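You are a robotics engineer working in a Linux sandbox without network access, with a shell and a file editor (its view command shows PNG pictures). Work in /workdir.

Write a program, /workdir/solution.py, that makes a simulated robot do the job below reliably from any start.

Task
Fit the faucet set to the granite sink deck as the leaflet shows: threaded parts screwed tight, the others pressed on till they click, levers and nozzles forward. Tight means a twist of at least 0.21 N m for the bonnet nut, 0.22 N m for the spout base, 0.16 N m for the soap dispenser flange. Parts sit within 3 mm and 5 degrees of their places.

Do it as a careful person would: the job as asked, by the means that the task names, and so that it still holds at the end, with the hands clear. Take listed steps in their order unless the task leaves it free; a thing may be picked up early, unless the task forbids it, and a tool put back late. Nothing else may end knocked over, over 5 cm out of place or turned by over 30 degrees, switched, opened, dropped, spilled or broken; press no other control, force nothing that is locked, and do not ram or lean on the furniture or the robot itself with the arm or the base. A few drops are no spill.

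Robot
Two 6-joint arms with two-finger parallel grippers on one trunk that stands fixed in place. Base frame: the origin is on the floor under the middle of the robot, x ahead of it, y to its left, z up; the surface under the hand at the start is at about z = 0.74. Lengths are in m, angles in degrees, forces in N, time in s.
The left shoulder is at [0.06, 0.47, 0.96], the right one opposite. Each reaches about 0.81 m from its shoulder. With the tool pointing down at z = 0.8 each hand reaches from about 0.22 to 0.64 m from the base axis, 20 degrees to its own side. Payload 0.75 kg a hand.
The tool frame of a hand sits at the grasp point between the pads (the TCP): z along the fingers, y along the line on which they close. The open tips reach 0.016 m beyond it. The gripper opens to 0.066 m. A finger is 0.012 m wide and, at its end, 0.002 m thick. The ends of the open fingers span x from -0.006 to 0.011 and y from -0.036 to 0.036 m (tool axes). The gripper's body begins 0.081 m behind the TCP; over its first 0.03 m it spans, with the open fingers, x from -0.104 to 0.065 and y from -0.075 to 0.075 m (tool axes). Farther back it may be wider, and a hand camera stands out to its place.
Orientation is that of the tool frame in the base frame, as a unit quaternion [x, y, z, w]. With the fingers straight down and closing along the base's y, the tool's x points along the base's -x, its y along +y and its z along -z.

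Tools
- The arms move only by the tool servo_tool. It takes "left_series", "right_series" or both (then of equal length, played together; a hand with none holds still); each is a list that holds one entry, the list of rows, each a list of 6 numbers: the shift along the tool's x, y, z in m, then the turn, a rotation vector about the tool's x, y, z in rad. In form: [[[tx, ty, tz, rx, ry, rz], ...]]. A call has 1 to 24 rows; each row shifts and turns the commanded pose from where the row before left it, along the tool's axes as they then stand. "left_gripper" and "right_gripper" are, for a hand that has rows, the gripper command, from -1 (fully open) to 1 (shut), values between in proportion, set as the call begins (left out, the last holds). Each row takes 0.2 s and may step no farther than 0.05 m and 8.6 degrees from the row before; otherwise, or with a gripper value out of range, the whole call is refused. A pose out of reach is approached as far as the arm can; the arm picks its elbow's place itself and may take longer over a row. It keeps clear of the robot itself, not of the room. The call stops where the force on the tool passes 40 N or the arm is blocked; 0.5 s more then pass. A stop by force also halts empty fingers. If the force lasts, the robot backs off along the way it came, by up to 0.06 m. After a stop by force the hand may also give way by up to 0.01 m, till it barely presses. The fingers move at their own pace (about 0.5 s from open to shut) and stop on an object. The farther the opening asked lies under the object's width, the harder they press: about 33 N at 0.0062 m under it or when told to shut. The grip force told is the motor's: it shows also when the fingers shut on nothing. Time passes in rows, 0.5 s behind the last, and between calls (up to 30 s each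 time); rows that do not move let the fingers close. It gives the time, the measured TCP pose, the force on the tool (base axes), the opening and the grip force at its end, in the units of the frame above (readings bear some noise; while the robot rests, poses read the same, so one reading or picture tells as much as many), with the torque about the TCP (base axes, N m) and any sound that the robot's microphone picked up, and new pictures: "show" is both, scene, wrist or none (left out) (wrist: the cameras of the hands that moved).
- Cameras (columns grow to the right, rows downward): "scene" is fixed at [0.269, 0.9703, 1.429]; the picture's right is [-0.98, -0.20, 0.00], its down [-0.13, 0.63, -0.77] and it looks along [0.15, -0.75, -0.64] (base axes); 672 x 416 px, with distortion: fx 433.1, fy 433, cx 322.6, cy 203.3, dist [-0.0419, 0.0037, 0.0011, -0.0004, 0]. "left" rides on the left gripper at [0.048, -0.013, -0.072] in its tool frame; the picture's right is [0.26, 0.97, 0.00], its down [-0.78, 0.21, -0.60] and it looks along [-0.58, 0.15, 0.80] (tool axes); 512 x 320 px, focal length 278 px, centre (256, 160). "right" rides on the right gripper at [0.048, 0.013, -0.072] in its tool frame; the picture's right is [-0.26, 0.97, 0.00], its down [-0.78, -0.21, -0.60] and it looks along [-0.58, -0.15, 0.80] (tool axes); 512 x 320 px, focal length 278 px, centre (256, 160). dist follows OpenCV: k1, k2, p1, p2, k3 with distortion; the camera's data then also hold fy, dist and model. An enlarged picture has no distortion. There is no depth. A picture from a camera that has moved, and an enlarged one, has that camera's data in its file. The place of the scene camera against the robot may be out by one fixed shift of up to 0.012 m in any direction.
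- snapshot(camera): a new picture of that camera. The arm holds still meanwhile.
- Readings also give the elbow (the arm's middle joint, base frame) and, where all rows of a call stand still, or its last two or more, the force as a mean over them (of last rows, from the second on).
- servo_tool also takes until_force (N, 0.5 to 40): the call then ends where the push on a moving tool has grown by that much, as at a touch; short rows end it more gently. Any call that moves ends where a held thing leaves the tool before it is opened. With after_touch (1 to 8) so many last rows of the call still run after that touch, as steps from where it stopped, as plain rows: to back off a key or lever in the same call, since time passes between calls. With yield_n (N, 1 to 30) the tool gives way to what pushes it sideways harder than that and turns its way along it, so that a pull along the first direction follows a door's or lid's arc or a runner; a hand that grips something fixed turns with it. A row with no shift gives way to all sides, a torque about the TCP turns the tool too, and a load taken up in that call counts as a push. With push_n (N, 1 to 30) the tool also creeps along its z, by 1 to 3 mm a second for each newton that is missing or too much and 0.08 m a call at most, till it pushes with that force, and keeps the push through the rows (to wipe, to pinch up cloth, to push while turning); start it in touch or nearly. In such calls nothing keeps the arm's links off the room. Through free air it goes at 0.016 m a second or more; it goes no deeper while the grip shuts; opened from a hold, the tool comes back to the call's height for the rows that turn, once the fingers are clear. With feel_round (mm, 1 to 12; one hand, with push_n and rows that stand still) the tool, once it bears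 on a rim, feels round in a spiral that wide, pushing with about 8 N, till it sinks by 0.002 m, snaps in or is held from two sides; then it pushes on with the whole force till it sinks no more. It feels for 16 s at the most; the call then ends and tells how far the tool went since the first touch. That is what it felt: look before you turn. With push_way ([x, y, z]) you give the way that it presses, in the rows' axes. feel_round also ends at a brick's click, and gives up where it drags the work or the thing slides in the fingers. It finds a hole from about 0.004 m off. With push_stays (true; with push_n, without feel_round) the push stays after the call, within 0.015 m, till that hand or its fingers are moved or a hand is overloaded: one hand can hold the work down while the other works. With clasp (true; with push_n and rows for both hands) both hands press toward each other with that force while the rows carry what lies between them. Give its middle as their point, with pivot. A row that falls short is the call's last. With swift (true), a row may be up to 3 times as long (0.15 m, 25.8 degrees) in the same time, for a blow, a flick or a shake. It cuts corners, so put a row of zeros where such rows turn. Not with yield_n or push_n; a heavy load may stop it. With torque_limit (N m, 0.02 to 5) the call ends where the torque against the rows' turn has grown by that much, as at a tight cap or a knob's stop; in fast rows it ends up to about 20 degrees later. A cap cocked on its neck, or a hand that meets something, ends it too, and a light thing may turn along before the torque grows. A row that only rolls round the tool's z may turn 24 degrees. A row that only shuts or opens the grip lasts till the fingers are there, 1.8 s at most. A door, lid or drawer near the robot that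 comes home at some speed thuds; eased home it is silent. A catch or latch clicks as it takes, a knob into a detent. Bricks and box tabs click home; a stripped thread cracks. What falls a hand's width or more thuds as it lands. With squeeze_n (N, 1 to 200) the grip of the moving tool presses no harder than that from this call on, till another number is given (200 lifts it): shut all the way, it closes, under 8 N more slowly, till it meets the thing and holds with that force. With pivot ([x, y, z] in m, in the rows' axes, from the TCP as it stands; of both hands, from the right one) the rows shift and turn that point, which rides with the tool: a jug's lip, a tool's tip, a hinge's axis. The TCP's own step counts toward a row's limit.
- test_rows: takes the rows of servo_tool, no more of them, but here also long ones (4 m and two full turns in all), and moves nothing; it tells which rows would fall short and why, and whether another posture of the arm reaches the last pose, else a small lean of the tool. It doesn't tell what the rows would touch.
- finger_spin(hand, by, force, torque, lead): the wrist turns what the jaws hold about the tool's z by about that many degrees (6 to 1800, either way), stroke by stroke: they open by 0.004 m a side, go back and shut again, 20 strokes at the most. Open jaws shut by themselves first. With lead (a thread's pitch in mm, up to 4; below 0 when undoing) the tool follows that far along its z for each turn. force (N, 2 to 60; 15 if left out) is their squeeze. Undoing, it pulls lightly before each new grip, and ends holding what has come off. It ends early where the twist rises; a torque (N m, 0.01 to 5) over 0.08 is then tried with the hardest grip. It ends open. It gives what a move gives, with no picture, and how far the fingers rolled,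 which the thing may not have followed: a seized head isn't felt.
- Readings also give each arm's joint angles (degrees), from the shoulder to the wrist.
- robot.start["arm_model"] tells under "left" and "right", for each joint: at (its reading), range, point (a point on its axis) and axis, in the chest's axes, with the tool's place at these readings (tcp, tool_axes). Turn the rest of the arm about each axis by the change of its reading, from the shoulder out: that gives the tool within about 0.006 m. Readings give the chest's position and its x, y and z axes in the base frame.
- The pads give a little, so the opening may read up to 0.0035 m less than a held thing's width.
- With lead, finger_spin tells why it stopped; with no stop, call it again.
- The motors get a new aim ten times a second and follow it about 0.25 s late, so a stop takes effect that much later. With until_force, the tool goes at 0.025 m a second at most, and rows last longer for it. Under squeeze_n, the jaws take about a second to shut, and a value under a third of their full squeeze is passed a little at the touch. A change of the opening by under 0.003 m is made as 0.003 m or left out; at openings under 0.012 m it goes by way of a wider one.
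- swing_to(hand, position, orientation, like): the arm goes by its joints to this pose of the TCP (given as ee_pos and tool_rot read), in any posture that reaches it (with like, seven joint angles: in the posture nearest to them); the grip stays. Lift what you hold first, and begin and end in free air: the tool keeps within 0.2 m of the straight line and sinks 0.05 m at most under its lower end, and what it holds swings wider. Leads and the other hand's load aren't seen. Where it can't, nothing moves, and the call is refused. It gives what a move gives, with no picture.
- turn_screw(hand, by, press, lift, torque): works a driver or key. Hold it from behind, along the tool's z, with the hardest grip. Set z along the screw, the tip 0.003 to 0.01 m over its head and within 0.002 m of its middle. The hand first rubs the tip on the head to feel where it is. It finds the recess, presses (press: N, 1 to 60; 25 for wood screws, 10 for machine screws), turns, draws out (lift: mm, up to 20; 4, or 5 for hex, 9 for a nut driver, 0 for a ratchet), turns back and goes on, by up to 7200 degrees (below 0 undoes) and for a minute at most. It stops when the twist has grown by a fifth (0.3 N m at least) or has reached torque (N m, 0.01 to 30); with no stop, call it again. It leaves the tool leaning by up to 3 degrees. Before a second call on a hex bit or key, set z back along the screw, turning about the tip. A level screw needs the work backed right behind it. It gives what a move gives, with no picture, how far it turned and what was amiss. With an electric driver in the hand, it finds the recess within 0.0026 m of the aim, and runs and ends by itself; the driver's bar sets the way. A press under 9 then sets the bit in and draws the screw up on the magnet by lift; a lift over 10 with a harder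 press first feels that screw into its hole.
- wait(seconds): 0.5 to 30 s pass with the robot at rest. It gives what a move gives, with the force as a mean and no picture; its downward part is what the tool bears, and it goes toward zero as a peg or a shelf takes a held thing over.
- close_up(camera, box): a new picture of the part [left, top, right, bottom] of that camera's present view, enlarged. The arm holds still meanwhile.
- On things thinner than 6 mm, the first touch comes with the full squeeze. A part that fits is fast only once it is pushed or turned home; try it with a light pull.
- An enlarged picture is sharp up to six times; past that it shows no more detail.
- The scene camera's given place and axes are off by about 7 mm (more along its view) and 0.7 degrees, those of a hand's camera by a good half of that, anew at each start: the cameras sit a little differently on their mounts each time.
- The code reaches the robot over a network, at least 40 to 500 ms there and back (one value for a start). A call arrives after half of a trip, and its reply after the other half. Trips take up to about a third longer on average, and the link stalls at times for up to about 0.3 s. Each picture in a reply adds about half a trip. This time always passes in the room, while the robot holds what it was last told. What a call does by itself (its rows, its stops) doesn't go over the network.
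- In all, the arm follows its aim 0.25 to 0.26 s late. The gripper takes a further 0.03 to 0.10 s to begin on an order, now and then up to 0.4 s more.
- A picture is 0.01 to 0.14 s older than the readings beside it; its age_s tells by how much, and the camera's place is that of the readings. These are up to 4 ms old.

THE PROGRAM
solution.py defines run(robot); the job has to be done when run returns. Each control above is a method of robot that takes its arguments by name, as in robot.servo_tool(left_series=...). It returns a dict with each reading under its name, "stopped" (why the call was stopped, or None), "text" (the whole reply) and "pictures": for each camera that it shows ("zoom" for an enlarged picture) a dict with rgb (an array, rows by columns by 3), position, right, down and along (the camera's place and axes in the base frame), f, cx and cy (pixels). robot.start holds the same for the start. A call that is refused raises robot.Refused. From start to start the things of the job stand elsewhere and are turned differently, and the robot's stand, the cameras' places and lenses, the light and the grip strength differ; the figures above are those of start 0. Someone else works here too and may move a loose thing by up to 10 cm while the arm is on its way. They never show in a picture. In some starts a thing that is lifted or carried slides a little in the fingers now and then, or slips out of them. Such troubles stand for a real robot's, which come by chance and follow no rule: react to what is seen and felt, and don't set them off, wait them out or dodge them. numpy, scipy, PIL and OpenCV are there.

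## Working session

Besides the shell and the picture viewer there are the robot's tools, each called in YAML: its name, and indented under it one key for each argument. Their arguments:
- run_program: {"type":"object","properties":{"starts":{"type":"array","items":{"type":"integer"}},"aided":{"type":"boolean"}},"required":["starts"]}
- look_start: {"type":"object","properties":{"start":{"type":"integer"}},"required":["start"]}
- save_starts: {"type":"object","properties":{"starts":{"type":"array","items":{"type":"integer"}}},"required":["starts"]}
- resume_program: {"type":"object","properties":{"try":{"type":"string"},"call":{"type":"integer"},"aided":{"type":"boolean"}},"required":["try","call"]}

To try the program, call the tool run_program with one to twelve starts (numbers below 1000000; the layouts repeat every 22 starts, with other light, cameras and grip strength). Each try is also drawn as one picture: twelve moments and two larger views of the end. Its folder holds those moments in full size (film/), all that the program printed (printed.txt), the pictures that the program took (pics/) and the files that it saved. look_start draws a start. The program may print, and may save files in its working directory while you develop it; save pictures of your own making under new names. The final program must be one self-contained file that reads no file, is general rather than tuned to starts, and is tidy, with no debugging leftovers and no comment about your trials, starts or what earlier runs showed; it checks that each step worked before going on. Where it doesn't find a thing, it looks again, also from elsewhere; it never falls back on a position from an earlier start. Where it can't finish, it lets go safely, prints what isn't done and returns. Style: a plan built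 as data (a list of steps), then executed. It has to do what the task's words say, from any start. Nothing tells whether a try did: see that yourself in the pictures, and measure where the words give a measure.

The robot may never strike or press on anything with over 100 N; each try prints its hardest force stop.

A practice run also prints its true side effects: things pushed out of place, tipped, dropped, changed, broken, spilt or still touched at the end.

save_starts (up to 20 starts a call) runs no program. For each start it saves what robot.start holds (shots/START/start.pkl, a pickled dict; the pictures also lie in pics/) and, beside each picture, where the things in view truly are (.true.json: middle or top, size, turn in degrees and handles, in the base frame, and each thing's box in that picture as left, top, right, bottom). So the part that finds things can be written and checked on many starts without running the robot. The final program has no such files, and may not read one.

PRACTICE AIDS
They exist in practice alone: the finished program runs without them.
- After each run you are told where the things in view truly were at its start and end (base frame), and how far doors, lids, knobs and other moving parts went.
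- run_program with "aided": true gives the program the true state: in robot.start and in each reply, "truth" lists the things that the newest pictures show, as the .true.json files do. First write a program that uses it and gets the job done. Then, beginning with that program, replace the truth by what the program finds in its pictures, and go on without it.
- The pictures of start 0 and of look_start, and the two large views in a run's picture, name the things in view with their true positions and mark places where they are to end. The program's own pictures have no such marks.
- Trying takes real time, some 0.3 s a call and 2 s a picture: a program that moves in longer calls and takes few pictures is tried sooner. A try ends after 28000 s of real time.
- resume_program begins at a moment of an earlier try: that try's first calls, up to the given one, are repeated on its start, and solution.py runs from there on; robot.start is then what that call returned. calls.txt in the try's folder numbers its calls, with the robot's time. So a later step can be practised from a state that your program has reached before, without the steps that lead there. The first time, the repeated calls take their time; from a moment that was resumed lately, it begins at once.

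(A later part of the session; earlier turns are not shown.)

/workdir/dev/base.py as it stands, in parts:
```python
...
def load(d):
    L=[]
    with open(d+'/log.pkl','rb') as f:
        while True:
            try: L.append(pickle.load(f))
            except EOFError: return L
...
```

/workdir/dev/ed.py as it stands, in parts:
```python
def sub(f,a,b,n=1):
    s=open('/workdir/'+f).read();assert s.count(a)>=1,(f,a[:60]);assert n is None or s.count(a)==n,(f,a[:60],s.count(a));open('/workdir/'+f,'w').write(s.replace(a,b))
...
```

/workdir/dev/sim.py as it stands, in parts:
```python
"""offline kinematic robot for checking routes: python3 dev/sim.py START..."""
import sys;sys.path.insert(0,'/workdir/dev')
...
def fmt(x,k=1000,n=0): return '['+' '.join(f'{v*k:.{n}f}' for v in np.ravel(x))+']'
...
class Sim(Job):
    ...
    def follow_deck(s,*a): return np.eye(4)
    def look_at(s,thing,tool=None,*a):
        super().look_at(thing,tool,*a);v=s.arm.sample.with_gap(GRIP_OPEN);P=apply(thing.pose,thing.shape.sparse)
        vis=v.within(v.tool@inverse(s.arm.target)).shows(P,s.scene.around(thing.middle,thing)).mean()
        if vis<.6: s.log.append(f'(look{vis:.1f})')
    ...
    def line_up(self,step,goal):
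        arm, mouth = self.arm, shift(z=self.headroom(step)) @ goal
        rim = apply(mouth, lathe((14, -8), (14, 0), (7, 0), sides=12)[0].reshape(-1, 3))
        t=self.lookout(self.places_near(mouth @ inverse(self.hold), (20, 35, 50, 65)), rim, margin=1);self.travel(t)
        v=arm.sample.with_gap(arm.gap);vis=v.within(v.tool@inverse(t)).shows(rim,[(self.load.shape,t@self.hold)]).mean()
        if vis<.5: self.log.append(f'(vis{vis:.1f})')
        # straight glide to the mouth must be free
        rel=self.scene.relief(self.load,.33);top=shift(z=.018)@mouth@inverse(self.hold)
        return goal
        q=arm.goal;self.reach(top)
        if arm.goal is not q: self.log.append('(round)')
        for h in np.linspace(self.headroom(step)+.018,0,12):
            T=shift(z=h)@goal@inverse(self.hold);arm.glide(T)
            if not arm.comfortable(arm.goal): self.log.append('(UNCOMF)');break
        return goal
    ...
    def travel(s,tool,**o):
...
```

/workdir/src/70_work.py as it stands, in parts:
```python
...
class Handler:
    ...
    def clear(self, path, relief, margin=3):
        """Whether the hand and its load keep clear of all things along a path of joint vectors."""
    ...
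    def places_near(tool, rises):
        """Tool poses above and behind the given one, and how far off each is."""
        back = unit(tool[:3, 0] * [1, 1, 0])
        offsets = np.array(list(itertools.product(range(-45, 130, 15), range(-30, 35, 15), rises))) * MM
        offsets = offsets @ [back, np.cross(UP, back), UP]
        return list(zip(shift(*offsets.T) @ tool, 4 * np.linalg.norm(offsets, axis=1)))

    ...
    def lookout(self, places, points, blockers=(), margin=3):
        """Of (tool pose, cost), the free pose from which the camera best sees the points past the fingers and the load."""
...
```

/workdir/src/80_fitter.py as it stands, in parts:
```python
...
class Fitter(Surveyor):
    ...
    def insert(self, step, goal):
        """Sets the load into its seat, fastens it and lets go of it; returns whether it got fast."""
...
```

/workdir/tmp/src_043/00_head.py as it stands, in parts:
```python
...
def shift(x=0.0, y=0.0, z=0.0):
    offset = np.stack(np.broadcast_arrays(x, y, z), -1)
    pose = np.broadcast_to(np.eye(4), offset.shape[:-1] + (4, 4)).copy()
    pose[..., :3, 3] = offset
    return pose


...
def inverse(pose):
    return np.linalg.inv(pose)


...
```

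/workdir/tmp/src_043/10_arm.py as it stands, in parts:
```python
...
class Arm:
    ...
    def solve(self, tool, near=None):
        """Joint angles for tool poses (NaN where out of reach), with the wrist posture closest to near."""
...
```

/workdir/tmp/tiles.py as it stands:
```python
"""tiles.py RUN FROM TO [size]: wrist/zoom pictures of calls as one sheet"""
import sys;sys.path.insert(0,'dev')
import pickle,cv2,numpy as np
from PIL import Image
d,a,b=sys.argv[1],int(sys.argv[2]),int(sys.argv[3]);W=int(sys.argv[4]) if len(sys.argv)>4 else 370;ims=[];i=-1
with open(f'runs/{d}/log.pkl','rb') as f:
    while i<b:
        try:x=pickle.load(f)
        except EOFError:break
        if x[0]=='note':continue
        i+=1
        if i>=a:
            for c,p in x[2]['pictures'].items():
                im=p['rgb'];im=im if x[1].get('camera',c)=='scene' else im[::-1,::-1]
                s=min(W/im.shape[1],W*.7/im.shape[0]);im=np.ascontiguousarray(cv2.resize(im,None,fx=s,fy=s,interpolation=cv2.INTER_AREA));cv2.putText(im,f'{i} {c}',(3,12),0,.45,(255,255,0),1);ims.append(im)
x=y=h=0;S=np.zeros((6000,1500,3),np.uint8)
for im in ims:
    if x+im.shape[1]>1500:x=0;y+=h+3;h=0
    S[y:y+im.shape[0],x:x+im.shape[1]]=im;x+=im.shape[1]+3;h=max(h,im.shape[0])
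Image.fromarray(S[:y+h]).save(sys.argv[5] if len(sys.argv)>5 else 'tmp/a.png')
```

```bash
cd /workdir && echo == 4; awk '/STEP 10 /{f=1} f' runs/043_start4/out.txt | grep -v "gap 6[56]\.[0-9]$" | cut -c1-170 | head -50
```

```text
== 4
STEP 10 blue button #284 t864
  STAGE drop 110
285 t872 l n23  at [221.5 550.0 1120.2] err [1.5 -0.0 0.2] [0.0 0.1 -0.3] F[5 2 4] T[0.10 -0.13 0.05] gap 66.0 
286 t876 r n18  at [485.8 -216.1 820.5] err [0.8 -1.8 -1.1] [-0.1 -0.1 0.2] F[-10 -3 2] T[-0.06 0.09 0.11] gap 66.0 
   fit blue button 3.5 score 0.62 moved [0.5 -0.6 -0.5] turned [0.0 -0.0 -0.5] -> [480.4 -206.1 769.1]
  grab #286 r cost 5 grip blue button 10/9.0 tilt 50 at [480 -206 779] > [342 34] lean 110
287 t878 r n3  at [494.7 -233.2 807.5] err [-0.3 -1.6 0.2] [-0.2 -0.2 -0.0] F[-11 -2 2] T[-0.01 -0.13 -0.14] gap 36.1 
288 t880 r n4  at [493.2 -228.4 802.7] err [1.7 -2.9 1.2] [0.0 -0.7 -0.1] F[3 0 2] T[-0.04 0.11 0.10] gap 36.1 
289 t882 r n4  at [487.7 -218.5 795.7] err [-0.0 0.5 0.6] [-0.1 -0.7 -0.1] F[3 0 2] T[-0.04 0.09 0.13] gap 36.1 
290 t884 r n4  at [485.1 -214.4 791.1] err [-0.3 0.5 -0.1] [-0.1 -0.6 -0.1] F[3 1 3] T[-0.05 0.11 0.14] gap 36.1 
291 t885 r n2  at [485.0 -213.9 791.0] err [-0.5 1.0 -0.3] [0.2 -0.7 -0.1] F[3 -0 2] T[-0.07 0.08 0.08] gap 20.5 
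292 t888 r n9  at [484.5 -213.1 837.8] err [-0.9 1.8 -1.4] [0.1 -0.6 0.0] F[11 3 -4] T[0.03 -0.12 -0.14] gap 20.5 
   fit blue button 1.2 score 0.70 moved [0.4 -0.6 -0.5] turned [0.1 -0.1 0.1] -> [-10.4 -0.6 20.5]
   fit blue button 3.5 score 0.71 moved [1.3 -0.2 -1.9] turned [-0.1 7.5 0.0] -> [-8.7 -0.1 20.0]
294 t894 r n21  at [584.2 -142.1 953.1] err [0.5 -1.1 2.3] [0.2 -0.3 -0.1] F[8 6 -3] T[-0.07 0.10 -0.15] gap 20.5 
295 t897 r n23  at [544.7 -77.4 990.2] err [203.8 -88.5 187.6] [11.2 13.5 -55.7] F[5 5 -6] T[-0.06 0.05 -0.18] gap 20.5 right hand out of reach, approached as far as the 
  TROUBLE #295 Lost('the arm was stopped on its way') < fit mount set_down travel
297 t899 r n1  at [544.0 -77.3 990.2] err [-0.7 0.1 0.0] [-0.0 0.0 0.0] F[5 6 -5] T[-0.06 0.02 -0.12] gap 20.5 
299 t903 r n2  at [543.9 -76.6 989.8] err [-0.8 0.8 -0.3] [0.0 -0.0 0.3] F[-4 -4 3] T[-0.11 0.00 -0.13] gap 20.5 
301 t909 r n18  at [365.6 -81.1 793.9] err [0.9 0.5 1.6] [0.2 -0.2 0.2] F[1 2 3] T[-0.19 0.08 0.04] gap 20.5 
302 t911 r n4  at [364.8 -81.4 778.4] err [-0.0 0.1 1.2] [0.1 -0.2 0.1] F[2 1 2] T[-0.15 0.08 0.03] gap 20.5 
303 t912 r n4  at [364.5 -81.7 767.3] err [-0.3 -0.2 0.1] [0.2 -0.2 0.1] F[2 2 2] T[-0.15 0.13 0.03] gap 20.5 
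304 t914 r n4  at [364.1 -82.4 762.9] err [-0.7 -0.9 1.6] [0.0 -0.1 0.2] F[-2 -4 9] T[-0.27 0.15 -0.02] gap 20.5 
305 t916 r n2  at [364.7 -81.9 760.5] err [-0.1 -0.4 -0.8] [0.2 -0.2 0.2] F[-0 -0 3] T[-0.11 0.01 0.05] gap 35.4 
306 t918 r n6  at [364.9 -79.8 785.0] err [-1.2 -0.0 -1.1] [-0.1 0.2 0.2] F[-1 -1 -5] T[0.12 -0.13 0.02] gap 35.4 
307 t922 r n16  at [314.8 -299.9 1019.9] err [0.1 -0.9 0.6] [0.1 0.1 -0.3] F[6 7 -1] T[0.17 -0.01 0.06] gap 65.6 
308 t927 r n16  at [307.5 -199.7 1029.6] err [0.7 -1.4 0.0] [0.0 -0.1 -0.2] F[2 7 0] T[-0.01 0.03 -0.20] gap 65.6 
309 t930 r n8  at [352.1 -32.5 1018.0] err [-0.2 -0.8 -0.5] [-0.1 -0.0 0.2] F[-3 -7 -2] T[0.00 -0.04 0.00] gap 65.6 
310 t933 r n10  at [605.0 -67.9 997.8] err [2.8 -0.1 0.7] [0.2 -0.0 0.4] F[-11 -10 -3] T[0.09 -0.10 0.07] gap 65.6 
311 t936 r n7  at [631.0 -199.1 1002.2] err [0.5 -2.0 1.2] [-0.0 0.1 0.2] F[0 1 -4] T[0.03 -0.16 0.01] gap 65.6 
312 t939 r n8  at [557.8 -44.3 994.8] err [0.8 -0.4 -0.7] [-0.2 0.1 -0.0] F[-11 -11 -4] T[-0.08 0.19 -0.08] gap 65.6 
313 t941 r n5  at [543.5 -100.5 977.2] err [150.1 174.4 -21.7] [12.7 -26.0 144.1] F[14 13 2] T[0.08 -0.14 0.09] gap 65.6 
314 t947 r n24  at [394.0 -275.1 998.2] err [0.6 -0.2 -0.6] [-0.1 -0.0 0.2] F[11 5 1] T[0.01 -0.17 -0.04] gap 65.6 
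315 t952 r n18  at [581.5 -328.2 1024.4] err [0.2 -0.7 -2.6] [-0.3 0.1 -0.0] F[2 0 3] T[-0.03 0.09 0.17] gap 65.6 
316 t954 r n7  at [625.3 -326.7 999.0] err [-0.4 -0.1 0.2] [-0.1 -0.1 -0.3] F[-13 -1 -2] T[0.06 0.15 0.08] gap 65.6 
317 t957 r n7  at [497.0 -331.9 1002.9] err [-0.4 0.3 0.8] [0.1 -0.1 0.2] F[10 0 1] T[0.06 0.19 0.02] gap 65.6 
318 t961 r n13  at [393.2 -12.1 1000.3] err [0.1 -1.1 0.1] [0.0 0.0 0.0] F[-10 -10 -4] T[0.07 -0.17 -0.06] gap 65.6 
319 t965 r n17  at [630.9 -455.2 996.1] err [-0.3 -0.1 -1.5] [-0.1 -0.1 -0.0] F[11 -0 1] T[0.03 -0.02 -0.04] gap 65.6 
320 t969 r n12  at [335.7 -471.1 1028.7] err [-0.5 -0.4 -1.3] [-0.3 -0.0 -0.0] F[6 -3 0] T[-0.16 0.05 -0.15] gap 65.6 
321 t975 r n24  at [219.9 -549.4 1117.9] err [-0.1 0.6 -2.1] [0.2 0.1 -0.2] F[0 -1 -5] T[-0.03 -0.17 -0.03] gap 65.6 
322 t979 l n15  at [358.7 255.1 998.6] err [-1.0 -1.4 2.1] [0.2 0.3 0.1] F[-8 5 -3] T[-0.07 -0.16 -0.02] gap 66.0 
323 t982 l n10  at [307.0 21.1 1004.2] err [-1.5 -0.2 0.9] [0.2 0.4 -0.0] F[-7 10 -3] T[0.15 0.08 -0.08] gap 66.0 
324 t987 l n18  at [610.3 138.0 1035.9] err [0.7 0.2 2.1] [0.0 -0.3 0.1] F[3 -1 3] T[0.10 0.08 -0.18] gap 66.0 
325 t990 l n9  at [479.0 54.0 994.1] err [-0.9 -0.1 -5.1] [0.2 0.4 0.3] F[-8 7 -4] T[-0.13 -0.11 0.01] gap 66.0 
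326 t995 l n17  at [648.4 544.9 995.7] err [-0.2 -1.8 -1.0] [0.2 -0.2 0.1] F[11 2 1] T[0.05 0.10 -0.03] gap 66.0 
327 t1000 l n19  at [346.8 148.5 1021.8] err [0.5 -2.0 1.6] [0.1 0.0 -0.1] F[7 -4 0] T[0.03 0.03 -0.07] gap 66.0 
328 t1004 l n15  at [386.1 557.6 1000.0] err [-1.8 -0.9 1.2] [-0.2 0.4 -0.2] F[-6 -4 -2] T[0.06 -0.18 0.11] gap 66.0 
329 t1007 l n9  at [342.9 601.3 1032.4] err [-0.5 -0.8 1.6] [0.0 0.0 -0.5] F[4 6 1] T[-0.05 0.02 -0.14] gap 66.0 
330 t1012 l n13  at [288.8 457.9 974.0] err [-0.5 87.1 -57.8] [-27.7 -23.9 135.0] F[-7 -2 -2] T[0.05 -0.16 0.07] gap 66.0 
331 t1017 l n24  at [289.4 369.5 1032.4] err [0.2 -1.3 0.6] [0.2 0.4 -0.0] F[-3 5 -1] T[-0.16 -0.03 -0.06] gap 66.0 
```

```bash
cd /workdir && python3 - <<'E'
import sys;sys.path.insert(0,'dev')
from ed import *
f='dev/sim.py'
sub(f,"def look_at(s,thing,tool=None,*a):\n        super().look_at(thing,tool,*a)","def look_at(s,thing,tool=None,*a,**k):\n        super().look_at(thing,tool,*a,**k)")
sub(f,"        t=self.lookout(self.places_near(mouth @ inverse(self.hold), (20, 35, 50, 65)), rim, margin=1);self.travel(t)",
"""        places=self.places_near(mouth @ inverse(self.hold), (20, 35, 50, 65))
        if arm.burden:
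            relief, over = self.scene.relief(self.load), arm.solve(shift(z=0.02) @ mouth @ inverse(self.hold))
            places = [(place, cost + 2 * (not self.clear(np.linspace(arm.solve(place), over, 10), relief, 2))) for place, cost in places]
        t=self.lookout(places, rim, margin=1);self.travel(t)
        if arm.burden: self.log.append(f'(straight {sum(c<1.9 for _,c in places)} {self.clear(np.linspace(arm.solve(t), over, 10), relief, 2)} {fmt((t@self.hold-mouth)[:3,3])})')
        if self.load.kind in('hot lever','cold lever','pump head'): y=self.hold[1,:3];self.log.append(f'(spin{(math.degrees(math.atan2(y[1],y[0]))+180)%180-90:.0f})')""")
E
sed -n 75,125p dev/sim.py | cut -c1-240; grep "MOVED\|FIND\|fit blue button\|TROUBLE" runs/043_start4/out.txt | tail -32 | cut -c1-150; python3 tmp/tiles.py 043_start4 336 372 300 tmp/t4.png; cat src/45_find.py
```

```text
        if s.load and s.load.kind=='spout':
            a=s.arm;j=a.journey;g=s.router.grasps(s.load);q0=a.goal
            def jj(path,**o):
                P=np.array([q0]+list(path));T=a.chain(P)[-1];L=T@s.hold;st=np.array([g.strain(a,l,inverse(s.hold)) for l in L])
                up=np.r_[False,np.diff(P[:,1])<-1e-3]
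                s.log.append(f'(lean{np.degrees(np.arccos(L[:,2,2].min().clip(-1,1))):.0f} up{st[up,0].max() if up.any() else -9:.1f} end{st[-1,0]:.1f})');a.journey=j;return j(path,**o)
            a.journey=jj
        super().travel(tool,**o)
    def sight_load(s,p):
        for a in s.arms:
            v=a.sample.with_gap(GRIP_OPEN);P=apply(s.arm.target@s.hold,s.load.shape.sparse)
            if a is not s.arm and (not a.comfortable(a.goal) or not v.within(v.tool@inverse(a.target)).shows(P).all()): s.log.append(f'(WATCH {v.within(v.tool@inverse(a.target)).shows(P).mean():.1f} {v.within(v.tool@inverse(a.target)).shows
    def fasten(s,step,seat):
        s.arm.glide(seat)
        if step.twist:
            lo,hi=s.stroke(shift(z=2*MM)@seat@s.hold,1)
            if hi-lo<60*DEG: s.log.append(f'(STR{(hi-lo)/DEG:.0f}/{np.diff(s.stroke(shift(z=2*MM)@seat@s.hold,.33))[0]/DEG:.0f})')
        return True
    def check(s,step,thing):
        s.look_at(thing,s.arm.target)
        return 0,heading(inverse(s.home(step))@thing.pose) if family(step.part) in KEYED else 0
    def fit(s,step):
        s.log=[];t=time.time();s.step=step
        try: super().fit(step)
        except Exception as e:
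            s.log.append('<'+' '.join(f.name for f in traceback.extract_tb(e.__traceback__)[1:])+'>')
            if not isinstance(e,Failed): print(repr(e),*s.log);raise SystemExit
            if SKIP:
                s.log.append(f'!!!! {e}');s.load=None;th=s.part_for(step);th.pose,th.loose=s.home(step),False
                s.arm.goal=s.arm.read=s.arm.solve(shift(0.22, 0.55 * s.arm.side, 1.12) @ hand_down(0, 0))
            else: raise
        finally:
            if any(c.isupper() or c in '![' for c in ''.join(s.log)) or len([l for l in s.log if l[0] in 'lr'])>3 or step.part=='spout': print(f'{step.part}: {" ".join(s.log)}',end='; ',flush=True)
SKIP=True
lib.print=lambda *a:None if 'fitted' in a[0] else print('\n  !!',*a)
def load_scene(W,d):
    W.scene.table,T=pickle.load(open(f'/workdir/runs/{d}/things.pkl','rb'))
    for k,p,l in T: W.scene.add(k,p,l)
    if not W.scene.of_kind('rails'): W.scene.add('rails',W.scene.of_kind('tray')[0].pose,True)
    W.scene.area=np.vstack([apply(t.pose,t.shape.sparse)[:,:2] for t in W.scene.things if t.kind!='sprayer'])
def world(d,upto=0):
    if isinstance(d,int): d=D[d]
    n=int(d.split('start')[-1])%22
    W=G.W=Sim(Rb(pickle.load(open(f'/workdir/shots/{n if n<20 else 0}/start.pkl','rb'))),PLAN);W.failed=False
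    load_scene(W,d)
    for W.arm in W.arms: W.park()
    for s in PLAN[:upto]:
        t=W.part_for(s);t.pose=W.home(s);t.loose=False
    W.to_do=W.to_do[upto:]
    return W
D=sorted([d.split('/')[-2] for d in glob.glob('/workdir/runs/03[12]_*/things.pkl')],key=lambda d:int(d.split('start')[1]))
FIND #64 54 missing [] 45 s
  TROUBLE #222 Lost('staged') < fit mount
FIND #255 26 missing [] 37 s
  MOVED cold lever [366 121 755] by 24 lean 0
   fit blue button 3.5 score 0.62 moved [0.5 -0.6 -0.5] turned [0.0 -0.0 -0.5] -> [480.4 -206.1 769.1]
   fit blue button 1.2 score 0.70 moved [0.4 -0.6 -0.5] turned [0.1 -0.1 0.1] -> [-10.4 -0.6 20.5]
   fit blue button 3.5 score 0.71 moved [1.3 -0.2 -1.9] turned [-0.1 7.5 0.0] -> [-8.7 -0.1 20.0]
  TROUBLE #295 Lost('the arm was stopped on its way') < fit mount set_down travel
FIND #335 26 missing [] 13 s
  MOVED blue button [369 -84 745] by 6 lean 0
   fit blue button 3.5 score 0.14 moved [-2.8 0.5 -1.7] turned [-0.0 0.0 0.0] -> [366.5 -83.6 733.7]
  TROUBLE #337 Lost('the blue button is not where it was') < fit mount mount aim_at sight
FIND #371 26 missing [] 14 s
   fit blue button 3.5 score 0.13 moved [-2.1 1.0 -0.2] turned [0.0 -0.0 -0.3] -> [367.2 -82.8 735.5]
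  TROUBLE #375 Lost('the blue button is not where it was') < fit mount mount aim_at sight
FIND #409 26 missing [] 13 s
   fit blue button 3.5 score 0.14 moved [-3.7 1.2 -1.0] turned [0.0 0.0 -0.0] -> [365.5 -83.2 734.9]
  TROUBLE #413 Lost('the blue button is not where it was') < fit mount mount aim_at sight
FIND #445 26 missing [] 14 s
   fit blue button 3.5 score 0.15 moved [-3.9 1.5 -0.3] turned [0.0 -0.0 -0.1] -> [365.3 -82.9 735.6]
  TROUBLE #448 Lost('the blue button is not where it was') < fit mount mount aim_at sight
FIND #481 26 missing [] 13 s
   fit blue button 3.5 score 0.18 moved [0.1 0.1 -1.4] turned [0.0 -0.0 -0.1] -> [369.6 -84.2 733.6]
  TROUBLE #485 Lost('the blue button is not where it was') < fit mount mount aim_at sight
FIND #518 26 missing [] 14 s
   fit blue button 3.5 score 0.18 moved [-3.2 0.3 -1.2] turned [-0.0 0.0 0.3] -> [366.2 -83.5 734.3]
  TROUBLE #522 Lost('the blue button is not where it was') < fit mount mount aim_at sight
FIND #555 26 missing [] 11 s
   fit blue button 3.5 score 0.14 moved [-3.9 1.3 -0.6] turned [0.0 -0.0 -0.4] -> [365.2 -83.0 735.2]
  TROUBLE #559 Lost('the blue button is not where it was') < fit mount mount aim_at sight
# ---------------------------------------------------------------- finding things

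MERIT = operator.itemgetter(0)


class Overview:
    """Level edges at each height over the table, as a map fused from many views."""

    CELL, CORNER, SIZE = 2 * MM, np.array([0.14, -0.7]), (380, 780)

    def __init__(self, views, table):
        self.table, self.levels, self.layers = table, {}, []
        for view in views:
            along_x, along_y, floor = gradients(view.rgb)
            field = edge_field(along_x, along_y, 1.5 * floor) @ [1, 1j]
            rays = view.rays(np.indices(view.size).T)
            slope = -unit(rays)[..., 2]
            weight = view.clear * (slope > 0.5) * slope ** 4 / (view.eye[2] - table) ** 2
            tangents = 1j * np.sqrt(field)
            across = np.cross(rays, np.dstack([tangents.real, tangents.imag]) @ view.pose[:3, :2].T)[..., :2] @ [1, 1j]
            field = weight * np.abs(field) * np.exp(2j * np.angle(across))
            self.layers.append((view, cv2.GaussianBlur(np.dstack([field.real, field.imag, weight]), (0, 0), 0.6).astype(np.float16)))

    def blot_out(self, things):
        """Leaves out all that shows these things or is hidden by them."""
        self.levels = {}
        for (view, layer), thing in itertools.product(self.layers, things):
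            pixels, depth = view.project(apply(thing.pose, thing.shape.sparse))
            if (depth > 0.05).any():
                outline = cv2.convexHull(pixels[depth > 0.05].astype(np.int32))
                layer[cv2.fillConvexPoly(np.zeros(layer.shape[:2], np.uint8), outline, 1) > 0] = 0

    def level(self, index):
        """The map at a height of so many cells, as two planes like those of edge_field."""
        if index not in self.levels:
            total = np.zeros(self.SIZE + (3,), np.float32)
            plane = np.array([[0, self.CELL, self.CORNER[0]], [self.CELL, 0, self.CORNER[1]], [0, 0, self.table + index * self.CELL], [0, 0, 1]])
            for view, layer in self.layers:
                lens = np.array([[view.focal, 0, view.centre[0], 0], [0, view.focal, view.centre[1], 0], [0, 0, 1, 0]])
                total += cv2.warpPerspective(layer.astype(np.float32), lens @ inverse(view.pose) @ plane, self.SIZE[::-1], flags=cv2.WARP_INVERSE_MAP | 1)
            self.levels[index] = np.moveaxis(total[..., :2] / (total[..., 2:] + 3), -1, 0).copy()
        return self.levels[index]

    def search(self, shape, poses, count):
        """The best places for a shape, each in the best of several poses about the origin of the table."""
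        best, choice = np.zeros(self.SIZE, np.float32), np.zeros(self.SIZE, int)
        for number, pose in enumerate(poses):
            index = shape.outline(apply(inverse(pose), np.array([[0, 0, 0.2 + 4 * shape.radius]]))[0])
            index = np.random.default_rng(0).permutation(index[np.abs(shape.tangents[index] @ pose[2, :3]) < 0.5])[:110]
            cells = np.rint(apply(pose, shape.points[index]) / self.CELL).astype(int)
            ways = -(shape.tangents[index] @ pose[:2, :3].T @ [1, 1j]) ** 2 / len(index)
            pad = np.abs(cells[:, :2]).max(0)
            score = np.zeros(self.SIZE - 2 * pad, np.float32)
            for (x, y, z), way in zip(cells + [*pad, 0], ways):
                for plane, factor in zip(self.level(z), (way.real, way.imag)):
                    cv2.scaleAdd(plane[x:x + len(score), y:y + score.shape[1]], factor, score, score)
            score = np.pad(score, np.c_[pad, pad])
            choice[score > best] = number
            best = np.maximum(best, score)
        peaks = np.argwhere((best == ndimage.maximum_filter(best, 11)) & (best > 0))
        return [shift(*self.CORNER + np.array([x, y]) * self.CELL, self.table) @ poses[choice[x, y]]
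                for x, y in peaks[np.argsort(-best[tuple(peaks.T)])[:count]]]


def turned(shape, pose, period=2 * math.pi):
    """A pose at all headings within a period, in steps that move the shape by a few millimetres."""
    return list(turn(2, np.linspace(0, period, int(period * shape.radius / (4.4 * MM)) + 1, endpoint=False)) @ pose)


def best_views(views, points, others, count):
    """The views that show the points most fully and from nearest."""
    points = points[::len(points) // 40 + 1]
    merits = np.array([view.shows(points).mean() ** 2 / np.linalg.norm(view.eye - points.mean(0)) for view in views])
    for index in np.argsort(-merits)[:2 * count]:
        merits[index] *= views[index].shows(points, others).mean() / max(views[index].shows(points).mean(), 0.01)
    return [views[index] for index in np.argsort(-merits)[:count] if merits[index] > 0]


def colour_match(shape, pose, views, others):
    """From -1 to 1: how far the coloured faces have the colour of their finish."""
    verdicts = []
    for view in views:
        points = apply(pose, shape.surface)
        index = np.flatnonzero((shape.finishes != "chrome") & ((shape.normals @ pose[:3, :3].T * unit(view.eye - points)).sum(1) > 0.4))
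        index = index[::len(index) // 300 + 1]
        index = index[view.shows(points[index], [(shape, pose), *others])]
        red, green, blue = view.rgb[tuple(np.rint(view.project(points[index])[0]).astype(int).T[::-1])].T + 8.0
        tests = {"black": green < 95, "white": (green > 115) & (np.abs(np.log(red / blue)) < 0.45), "brass": red > 1.55 * blue,
                 "red": red > 1.3 * green, "blue": blue > 1.15 * green}
        verdicts += [(finish, test) for finish, passed in tests.items() for test in passed[shape.finishes[index] == finish]]
    shares = [np.mean([test for finish, test in verdicts if finish == name]) for name in {finish for finish, _ in verdicts}]
    return 2 * np.mean(shares) - 1 if shares else 0.0


def confirm(shape, pose, views, spread, others=(), count=7):
    """Fits a pose to the best of many views, and returns how well its edges and colours match there, and the pose."""
    views = best_views(views, apply(pose, shape.points), others, count)
    pose, _ = refine(shape, pose, views, spread, others=others, grains=(1.2, 0.8))
    seen = sightings(shape, pose, views, 0.8 * MM, others)
    match = np.average([s.rate(pose[None])[0] for s in seen], weights=[s.share / s.grain ** 2 for s in seen]) if seen else 0.0
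    return match * (1 + 0.35 * colour_match(shape, pose, views, others) if isinstance(shape, Shape) else 1), pose
```

View /workdir/tmp/t4.png

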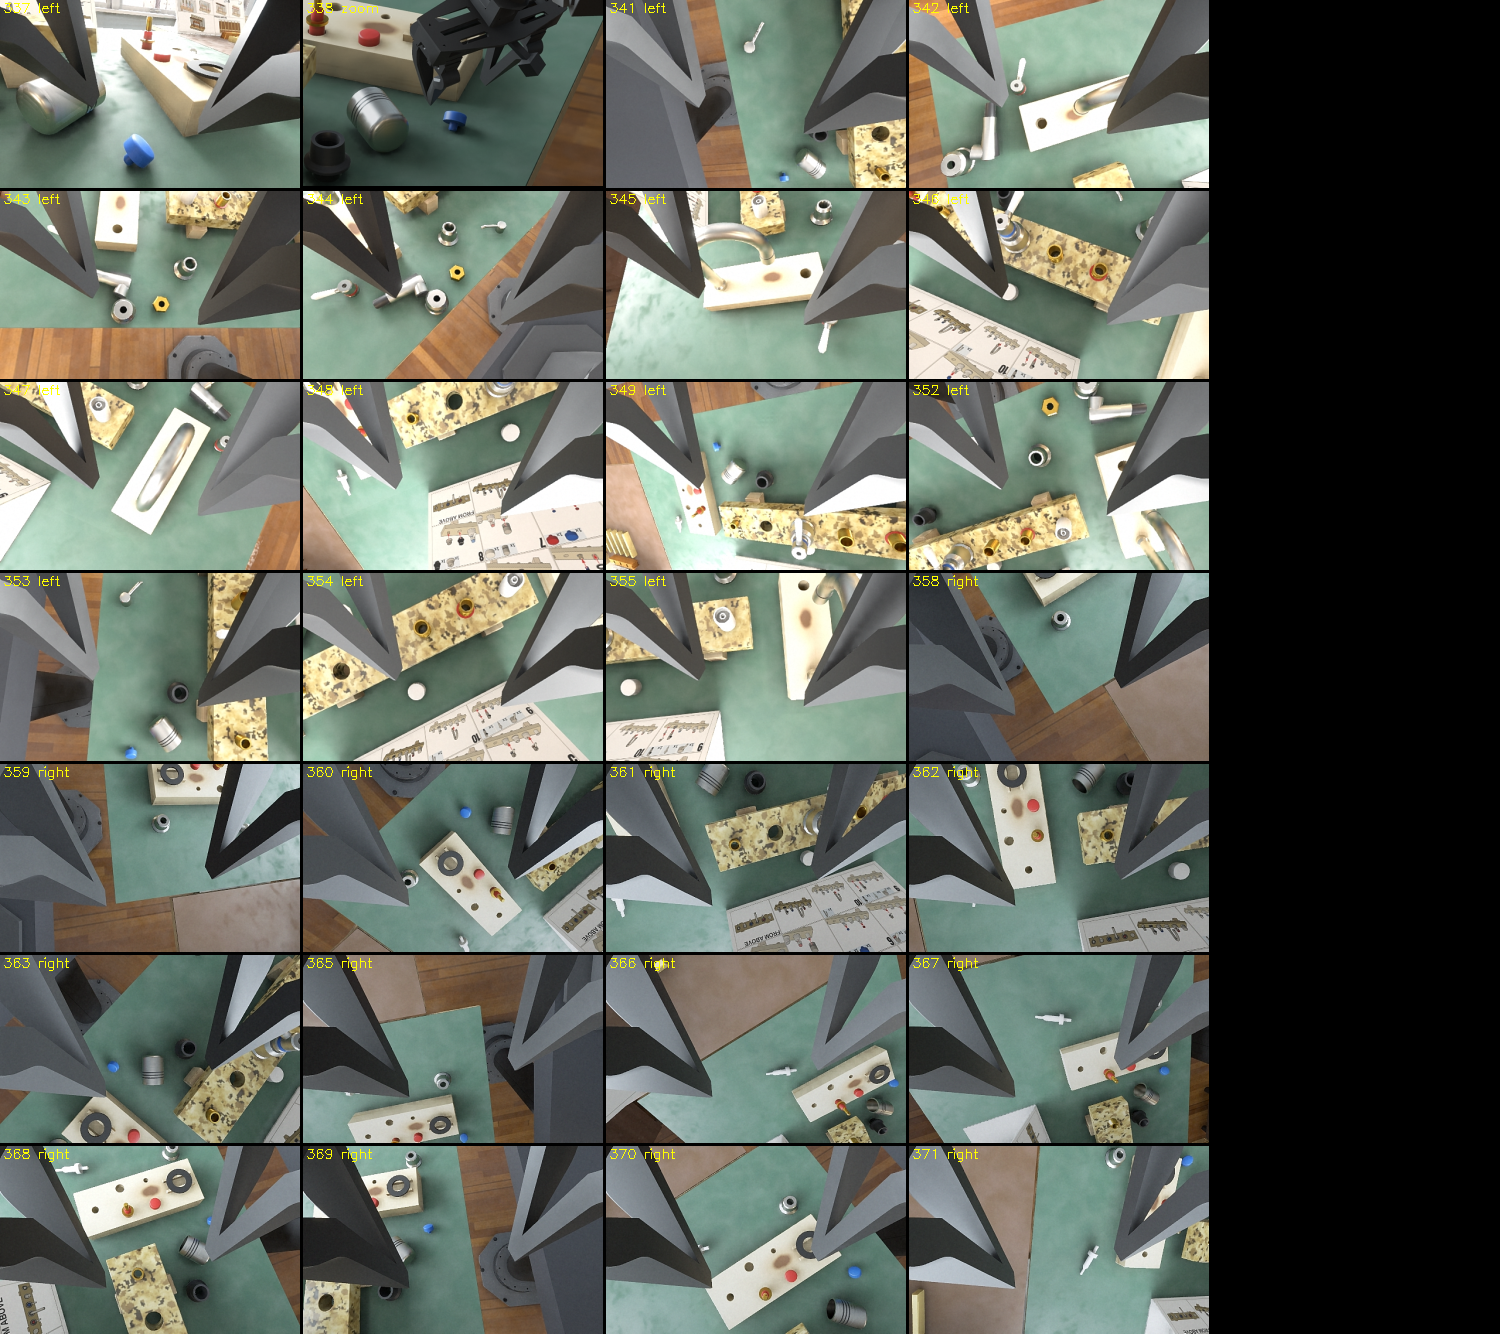

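```bash
cd /workdir && tail -12 dev/sim.py | cut -c1-250; (OMP_NUM_THREADS=1 nohup python3 dev/sim.py 0:8 9:8 12:8 17:8 19:8 20:8 1:8 2:8 3:8 4:8 5:8 > tmp/simA.txt 2>&1 &); cat src/72_survey.py
```

```text
    for s in PLAN[:upto]:
        t=W.part_for(s);t.pose=W.home(s);t.loose=False
    W.to_do=W.to_do[upto:]
    return W
D=sorted([d.split('/')[-2] for d in glob.glob('/workdir/runs/03[12]_*/things.pkl')],key=lambda d:int(d.split('start')[1]))
if __name__=='__main__':
  for d in sys.argv[1:]:
    d,_,u=d.partition(':');W=world(int(d) if d.isdigit() else d,int(u or 0))
    print('\n==',d,end=' ');t=time.time()
    try: W.carry_out();W.log=[];d=W.scene.deck.pose;W.pending=0;W.withdraw();print('END',fmt((d-W.deck_place)[:2,3]),fmt((W.scene.deck.pose-W.deck_place)[:2,3]),*W.log,end=' ')
    except SystemExit: pass
    print(N['calls'],'calls',round(time.time()-t),'s');N.update(calls=0,rows=0,pics=0)
# ---------------------------------------------------------------- surveying the table

HEADROOM = 0.215
RECOGNISED = 0.27


class Surveyor(Handler):
    """Looks over the whole table, and finds the deck and the parts."""

    def home(self, step):
        return self.scene.deck.pose @ shift(0, STATIONS[step.station] * MM, step.seat * MM)

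    def outlooks(self, arm, targets, tilts, sweep):
        """Tool poses high over the table from which the camera looks at the targets, as far as the arm can take them."""
        count = len(targets)
        tools, eyes, sights = self.cameras(arm, self.random.uniform(-sweep, sweep, count), self.random.uniform(*tilts, count))
        body = apply(tools, self.scene.hand.points(GRIP_OPEN))
        distance = (HEADROOM + 0.025 + eyes[:, 2] - body[..., 2].min(1)) / np.maximum(-sights[:, 2], 0.1)
        places = targets - distance[:, None] * sights - eyes
        tools = shift(*places.T) @ tools
        q, ahead = arm.solve(tools), body[..., 0] + places[:, :1]
        farthest = np.where(np.abs(places[:, 1] + 0.38) < 0.1, 0.78, 0.68)
        return tools[arm.comfortable(q) & (np.abs(q[:, 0]) < 100 * DEG) & (q[:, 2] < 145 * DEG) & (places[:, 1] * arm.side > -0.12)
                     & (distance < 0.62) & (ahead.max(1) < farthest) & (ahead.min(1) > 0.08)]

    def viewpoints(self, arm, varied):
        """Tool poses that look steeply down on all of an arm's side; if varied, also slanting ones for the calibration."""
        grid = np.array(list(itertools.product(np.arange(0.24, 0.77, 0.04), np.arange(-0.08, 0.7, 0.04) * arm.side, [TABLE])))
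        grid = grid[grid[:, 1] > -0.56]
        chosen = []
        for x, y, tilt in itertools.product((0.38, 0.58), (-0.03, 0.15, 0.33), (-25, 5, 30)) if varied else ():
            chosen += list(self.outlooks(arm, np.tile([x, y * arm.side, TABLE], (150, 1)), (tilt - 14, tilt + 14), 120)[:1])
        offered = np.concatenate([self.outlooks(arm, grid, (-60, 0), 180) for _ in range(6)])
        worth = np.array([arm.sample.within(arm.sample.tool @ inverse(tool)).shows(grid) * unit(tool[:3, 3] + 0.07 * UP - grid)[:, 2] ** 8
                          for tool in [*chosen, *offered]])
        seen, worth = 0.05 + worth[:len(chosen)].sum(0), worth[len(chosen):]
        for _ in range(9 if varied else 13):
            best = np.log(seen + worth).sum(1).argmax()
            chosen.append(offered[best])
            seen, worth[best] = seen + worth[best], 0
        return chosen

    def tour(self, varied=False):
        """Views of the whole table from both hands."""
        views = []
        for arm in sorted(self.arms, key=lambda arm: arm is not self.arm):
            self.use(arm)
            arm.set_gap(GRIP_OPEN)
            relief = self.scene.relief()
            tools = [tool for tool in self.viewpoints(arm, varied) if self.clear(arm.solve(tool)[None], relief)]
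            while tools:
                nearest = np.abs(arm.solve(np.array(tools)) - arm.goal).max(1).argmin()
                self.travel(tools.pop(nearest), show="wrist", rest=3)
                views.append(arm.view())
        return views

    def calibrate(self):
        """Finds the errors of the arms and the height of the table; returns the views taken and the points seen in them."""
        calibration, self.scene.table = Calibration(self.arms), TABLE + HEADROOM - 0.02
        for self.arm in self.arms:
            self.park()
        for _ in range(3):
            for view in self.tour(varied=True):
                calibration.add(view)
            if calibration.adjust():
                heights = calibration.points[:, 2] - DECK_HEIGHT
                self.scene.table = np.median(heights[np.abs(heights - TABLE) < 0.014])
                return calibration.views, calibration.points
        raise Failed("the cameras can't be calibrated")

    def find_deck(self, overview, views):
        scene, deck = self.scene, self.scene.shapes["deck"]
        if not scene.things:
            scene.add("deck", np.eye(4))
            for kind, y in STATIONS.items():
                scene.add(kind, shift(y=y * MM))
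        rough = [confirm(deck, pose, views, (3, 3, 1, 0.1, 0.1, 1))
                 for pose in overview.search(deck, turned(deck, shift(z=DECK_HEIGHT), math.pi), 3)]
        moved = max(rough, key=MERIT)[1] @ turn(2, [0, math.pi]) @ inverse(scene.deck.pose)
        merit, moved = max((confirm(scene.assembly(), pose, views, (2, 2, 1, 0.01, 0.01, 0.5), count=10) for pose in moved), key=MERIT)
        if merit < RECOGNISED:
            raise Lost("the deck can't be found")
        scene.move_deck(moved)
        scene.table = scene.deck.pose[2, 3] - DECK_HEIGHT

    def find_leaflet(self, points):
        """Puts a board through the feature points that rise behind the deck."""
        offsets = points - self.scene.deck.middle
        points = near = points[(np.abs(offsets - [0.25, 0, 0.13]) < [0.19, 0.4, 0.15]).all(1)]
        for limit in (0.05, 0.02, 0.008, 0.004):
            if len(near) < 20:
                return
            middle = near.mean(0)
            normal = np.linalg.svd(near - middle, full_matrices=False)[2][2]
            near = points[np.abs((points - middle) @ normal) < limit]
        normal *= np.sign(normal[2])
        pose = shift(*middle) @ turn(2, math.atan2(-normal[1], -normal[0])) @ turn(1, -math.acos(normal[2]))
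        across = np.percentile(apply(inverse(pose), near)[:, 1], [3, 97]).mean()
        self.scene.add("leaflet", pose @ shift((self.scene.table - middle[2]) / pose[2, 0], across), loose=True)

    def candidates(self, kind, overview, oddness):
        """Poses at which a kind of thing may be, each with how unusual it is."""
        shape, found = self.scene.shapes[kind], []
        if kind in ("tray", "stand"):
            return [(pose, 0) for pose in overview.search(shape, turned(shape, np.eye(4), math.pi), 3)]
        if family(kind) in SLOTS:
            holder, x, y, z = SLOTS[family(kind)]
            slots = [thing.pose @ turn(2, end) @ shift(-x * MM, side * MM, z * MM) for thing in self.scene.of_kind(holder)
                     for end in (0, math.pi) for side in {y, -y}]
            found = [(slot @ turn(2, yaw * DEG), 0) for slot in slots for yaw in (range(-48, 49, 6) if kind == "spout" else [0])]
        for poses, odd in self.lying(kind) if oddness or not found else ():
            found += [(pose, odd) for pose in overview.search(shape, poses, 5)] if odd <= oddness else []
        return found

    def lying(self, kind):
        """For each way that a part can rest: its poses at all headings, and how unusual it is."""
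        shape = self.scene.shapes[kind]
        for rest, oddness in rest_poses(kind, shape):
            period = 2 * math.pi if family(kind) in KEYED or abs(rest[2, 2]) < 0.99 else math.pi / 3 if kind == "nut" else 0
            yield turned(shape, rest, period), oddness

    def on_top(self, kind, overview):
        """Offers of the poses in which a part may have fallen on the deck, the tray or the stand."""
        scene, shape, offers = self.scene, self.scene.shapes[kind], []
        for top, (poses, _) in itertools.product(scene.of_kind("deck", "tray", "stand"), self.lying(kind)):
            height = top.pose[2, 3] + top.shape.high[2] - scene.table
            found = [Thing(kind, shape, pose) for pose in overview.search(shape, shift(z=height) @ poses, 60)]
            found = [thing for thing in found if (np.abs(apply(inverse(top.pose), thing.middle[None])[0, :2]) < top.shape.high[:2]).all()]
            offers += [(kind, thing.pose, 2) for thing in found
                       if not any(thing.overlaps(other) for other in scene.on_deck() if other is not top)][:3]
        return offers

    def recognise(self, wanted, views, offers):
        """Adds the wanted kinds to the scene at the offered (kind, pose, oddness) that match best; returns those still wanted."""
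        scene, rated = self.scene, []
        for kind, pose, oddness in offers:
            shape = scene.shapes[kind]
            others = scene.around(apply(pose, shape.middle[None])[0])
            lean = 0.05 if pose[2, 2] > 0.999 and kind != "spout" else 1.5
            fits = [confirm(shape, pose, views, (2.5, 2.5, 1, lean, lean, 4), others)]
            if kind == "sprayer" and fits[0][0] > 0.17:
                fits += [confirm(shape, rolled, views, (3, 3, 1, 6, 6, 4), others) for rolled in fits[0][1] @ turn(2, SPINS[::6])]
            merit, pose = max(fits, key=MERIT)
            thing, holders = Thing(kind, shape, pose, True), ["tray", "stand"] if oddness > 1 else SLOTS.get(family(kind), [])[:1]
            gain = merit - 0.03 * oddness - RECOGNISED
            if gain > 0:
                rivals = [other for other in scene.things if other.kind not in holders and (other.loose or oddness < 2)]
                rated.append((gain - sum(0.2 if other.kind == "leaflet" else 1 for other in rivals if thing.overlaps(other)), thing))
        places = []
        for gain, thing in sorted(rated, key=MERIT, reverse=True):
            place = next((place for place in places if thing.overlaps(next(iter(place.values()))[1])), None)
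            if place is not None:
                place.setdefault(thing.kind, (gain, thing))
            elif gain > 0:
                places.append({thing.kind: (gain, thing)})
        gains = np.reshape([max(place.get(kind, [0])[0], 0) for kind in wanted for place in places], (len(wanted), len(places)))
        chosen = {row: places[column][wanted[row]][1] for row, column in zip(*linear_sum_assignment(gains, maximize=True)) if gains[row, column]}
        scene.things += chosen.values()
        return [kind for row, kind in enumerate(wanted) if row not in chosen]

    def on_station(self, step):
        """Offers of the poses in which a part may have been left on its station."""
        yaws = SPINS[::3] if family(step.part) in KEYED else SPINS[:12:3] if step.part == "nut" else [0]
        poses = [shift(z=rise * MM) @ turn(2, yaw) for rise in np.arange(0, step.entry - step.seat + 4, 4) for yaw in yaws]
        if step.ring:
            poses += [shift(z=(step.entry + 1) * MM) @ turn(2, yaw) @ shift(-12 * MM) @ turn(1, tilt * DEG) @ shift(14 * MM)
                      for yaw in SPINS[::6] for tilt in (15, 22, 29, 36, 44)]
        return [(step.part, self.home(step) @ pose, 2) for pose in poses]

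    def find_all(self, views, steps, points=None):
        """Finds the deck, the tray, the stand and the parts for the steps anew; returns the kinds that it could not find."""
        scene, overview, parts = self.scene, Overview(views, self.scene.table), [step.part for step in steps]
        known = [thing for thing in scene.things + scene.unseen if thing.is_part]
        earlier = [(thing.kind, thing.pose, 0) for thing in known]
        scene.things = [thing for thing in scene.things if not thing.loose or thing.kind == "leaflet"]
        scene.unseen = known
        self.find_deck(overview, views)
        if points is not None:
            self.find_leaflet(points)
        self.recognise(["tray", "stand"], views, [(kind, *offer) for kind in ("tray", "stand") for offer in self.candidates(kind, overview, 0)])
        overview.blot_out([thing for thing in scene.things if thing.shape.radius > 0.1])
        parts = self.recognise(parts, views, [offer for offer in earlier if offer[0] != steps[0].part])
        for oddness in (1,) if earlier else (0, 1):
            offers = [(kind, *offer) for kind in sorted(set(parts)) for offer in self.candidates(kind, overview, oddness)]
            offers += [offer for offer in earlier + self.on_station(steps[0]) if offer[0] in parts] if earlier else []
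            parts = self.recognise(parts, views, offers)
        if earlier and steps[0].part in parts:
            parts = self.recognise(parts, views, self.on_top(steps[0].part, Overview(views, scene.table)))
        scene.things += [Thing("rails", scene.shapes["rails"], thing.pose, True) for thing in scene.of_kind("tray")]
        scene.unseen = [thing for thing in known if thing.kind in parts and not any(map(thing.overlaps, scene.of_kind(thing.kind)))]
        return parts

    def survey(self, steps):
        """Looks over the table, and again from other places while a part for the steps is missing."""
        scene = self.scene
        views, points = (self.tour(), None) if scene.things else self.calibrate()
        for _ in range(2):
            if not self.find_all(views, steps, points):
                break
            views, points = views + self.tour(), None
        else:
            self.find_all(views, steps)
        if scene.area is None:
            scene.area = np.vstack([apply(thing.pose, thing.shape.sparse)[:, :2] for thing in scene.things if thing.kind != "sprayer"])
```

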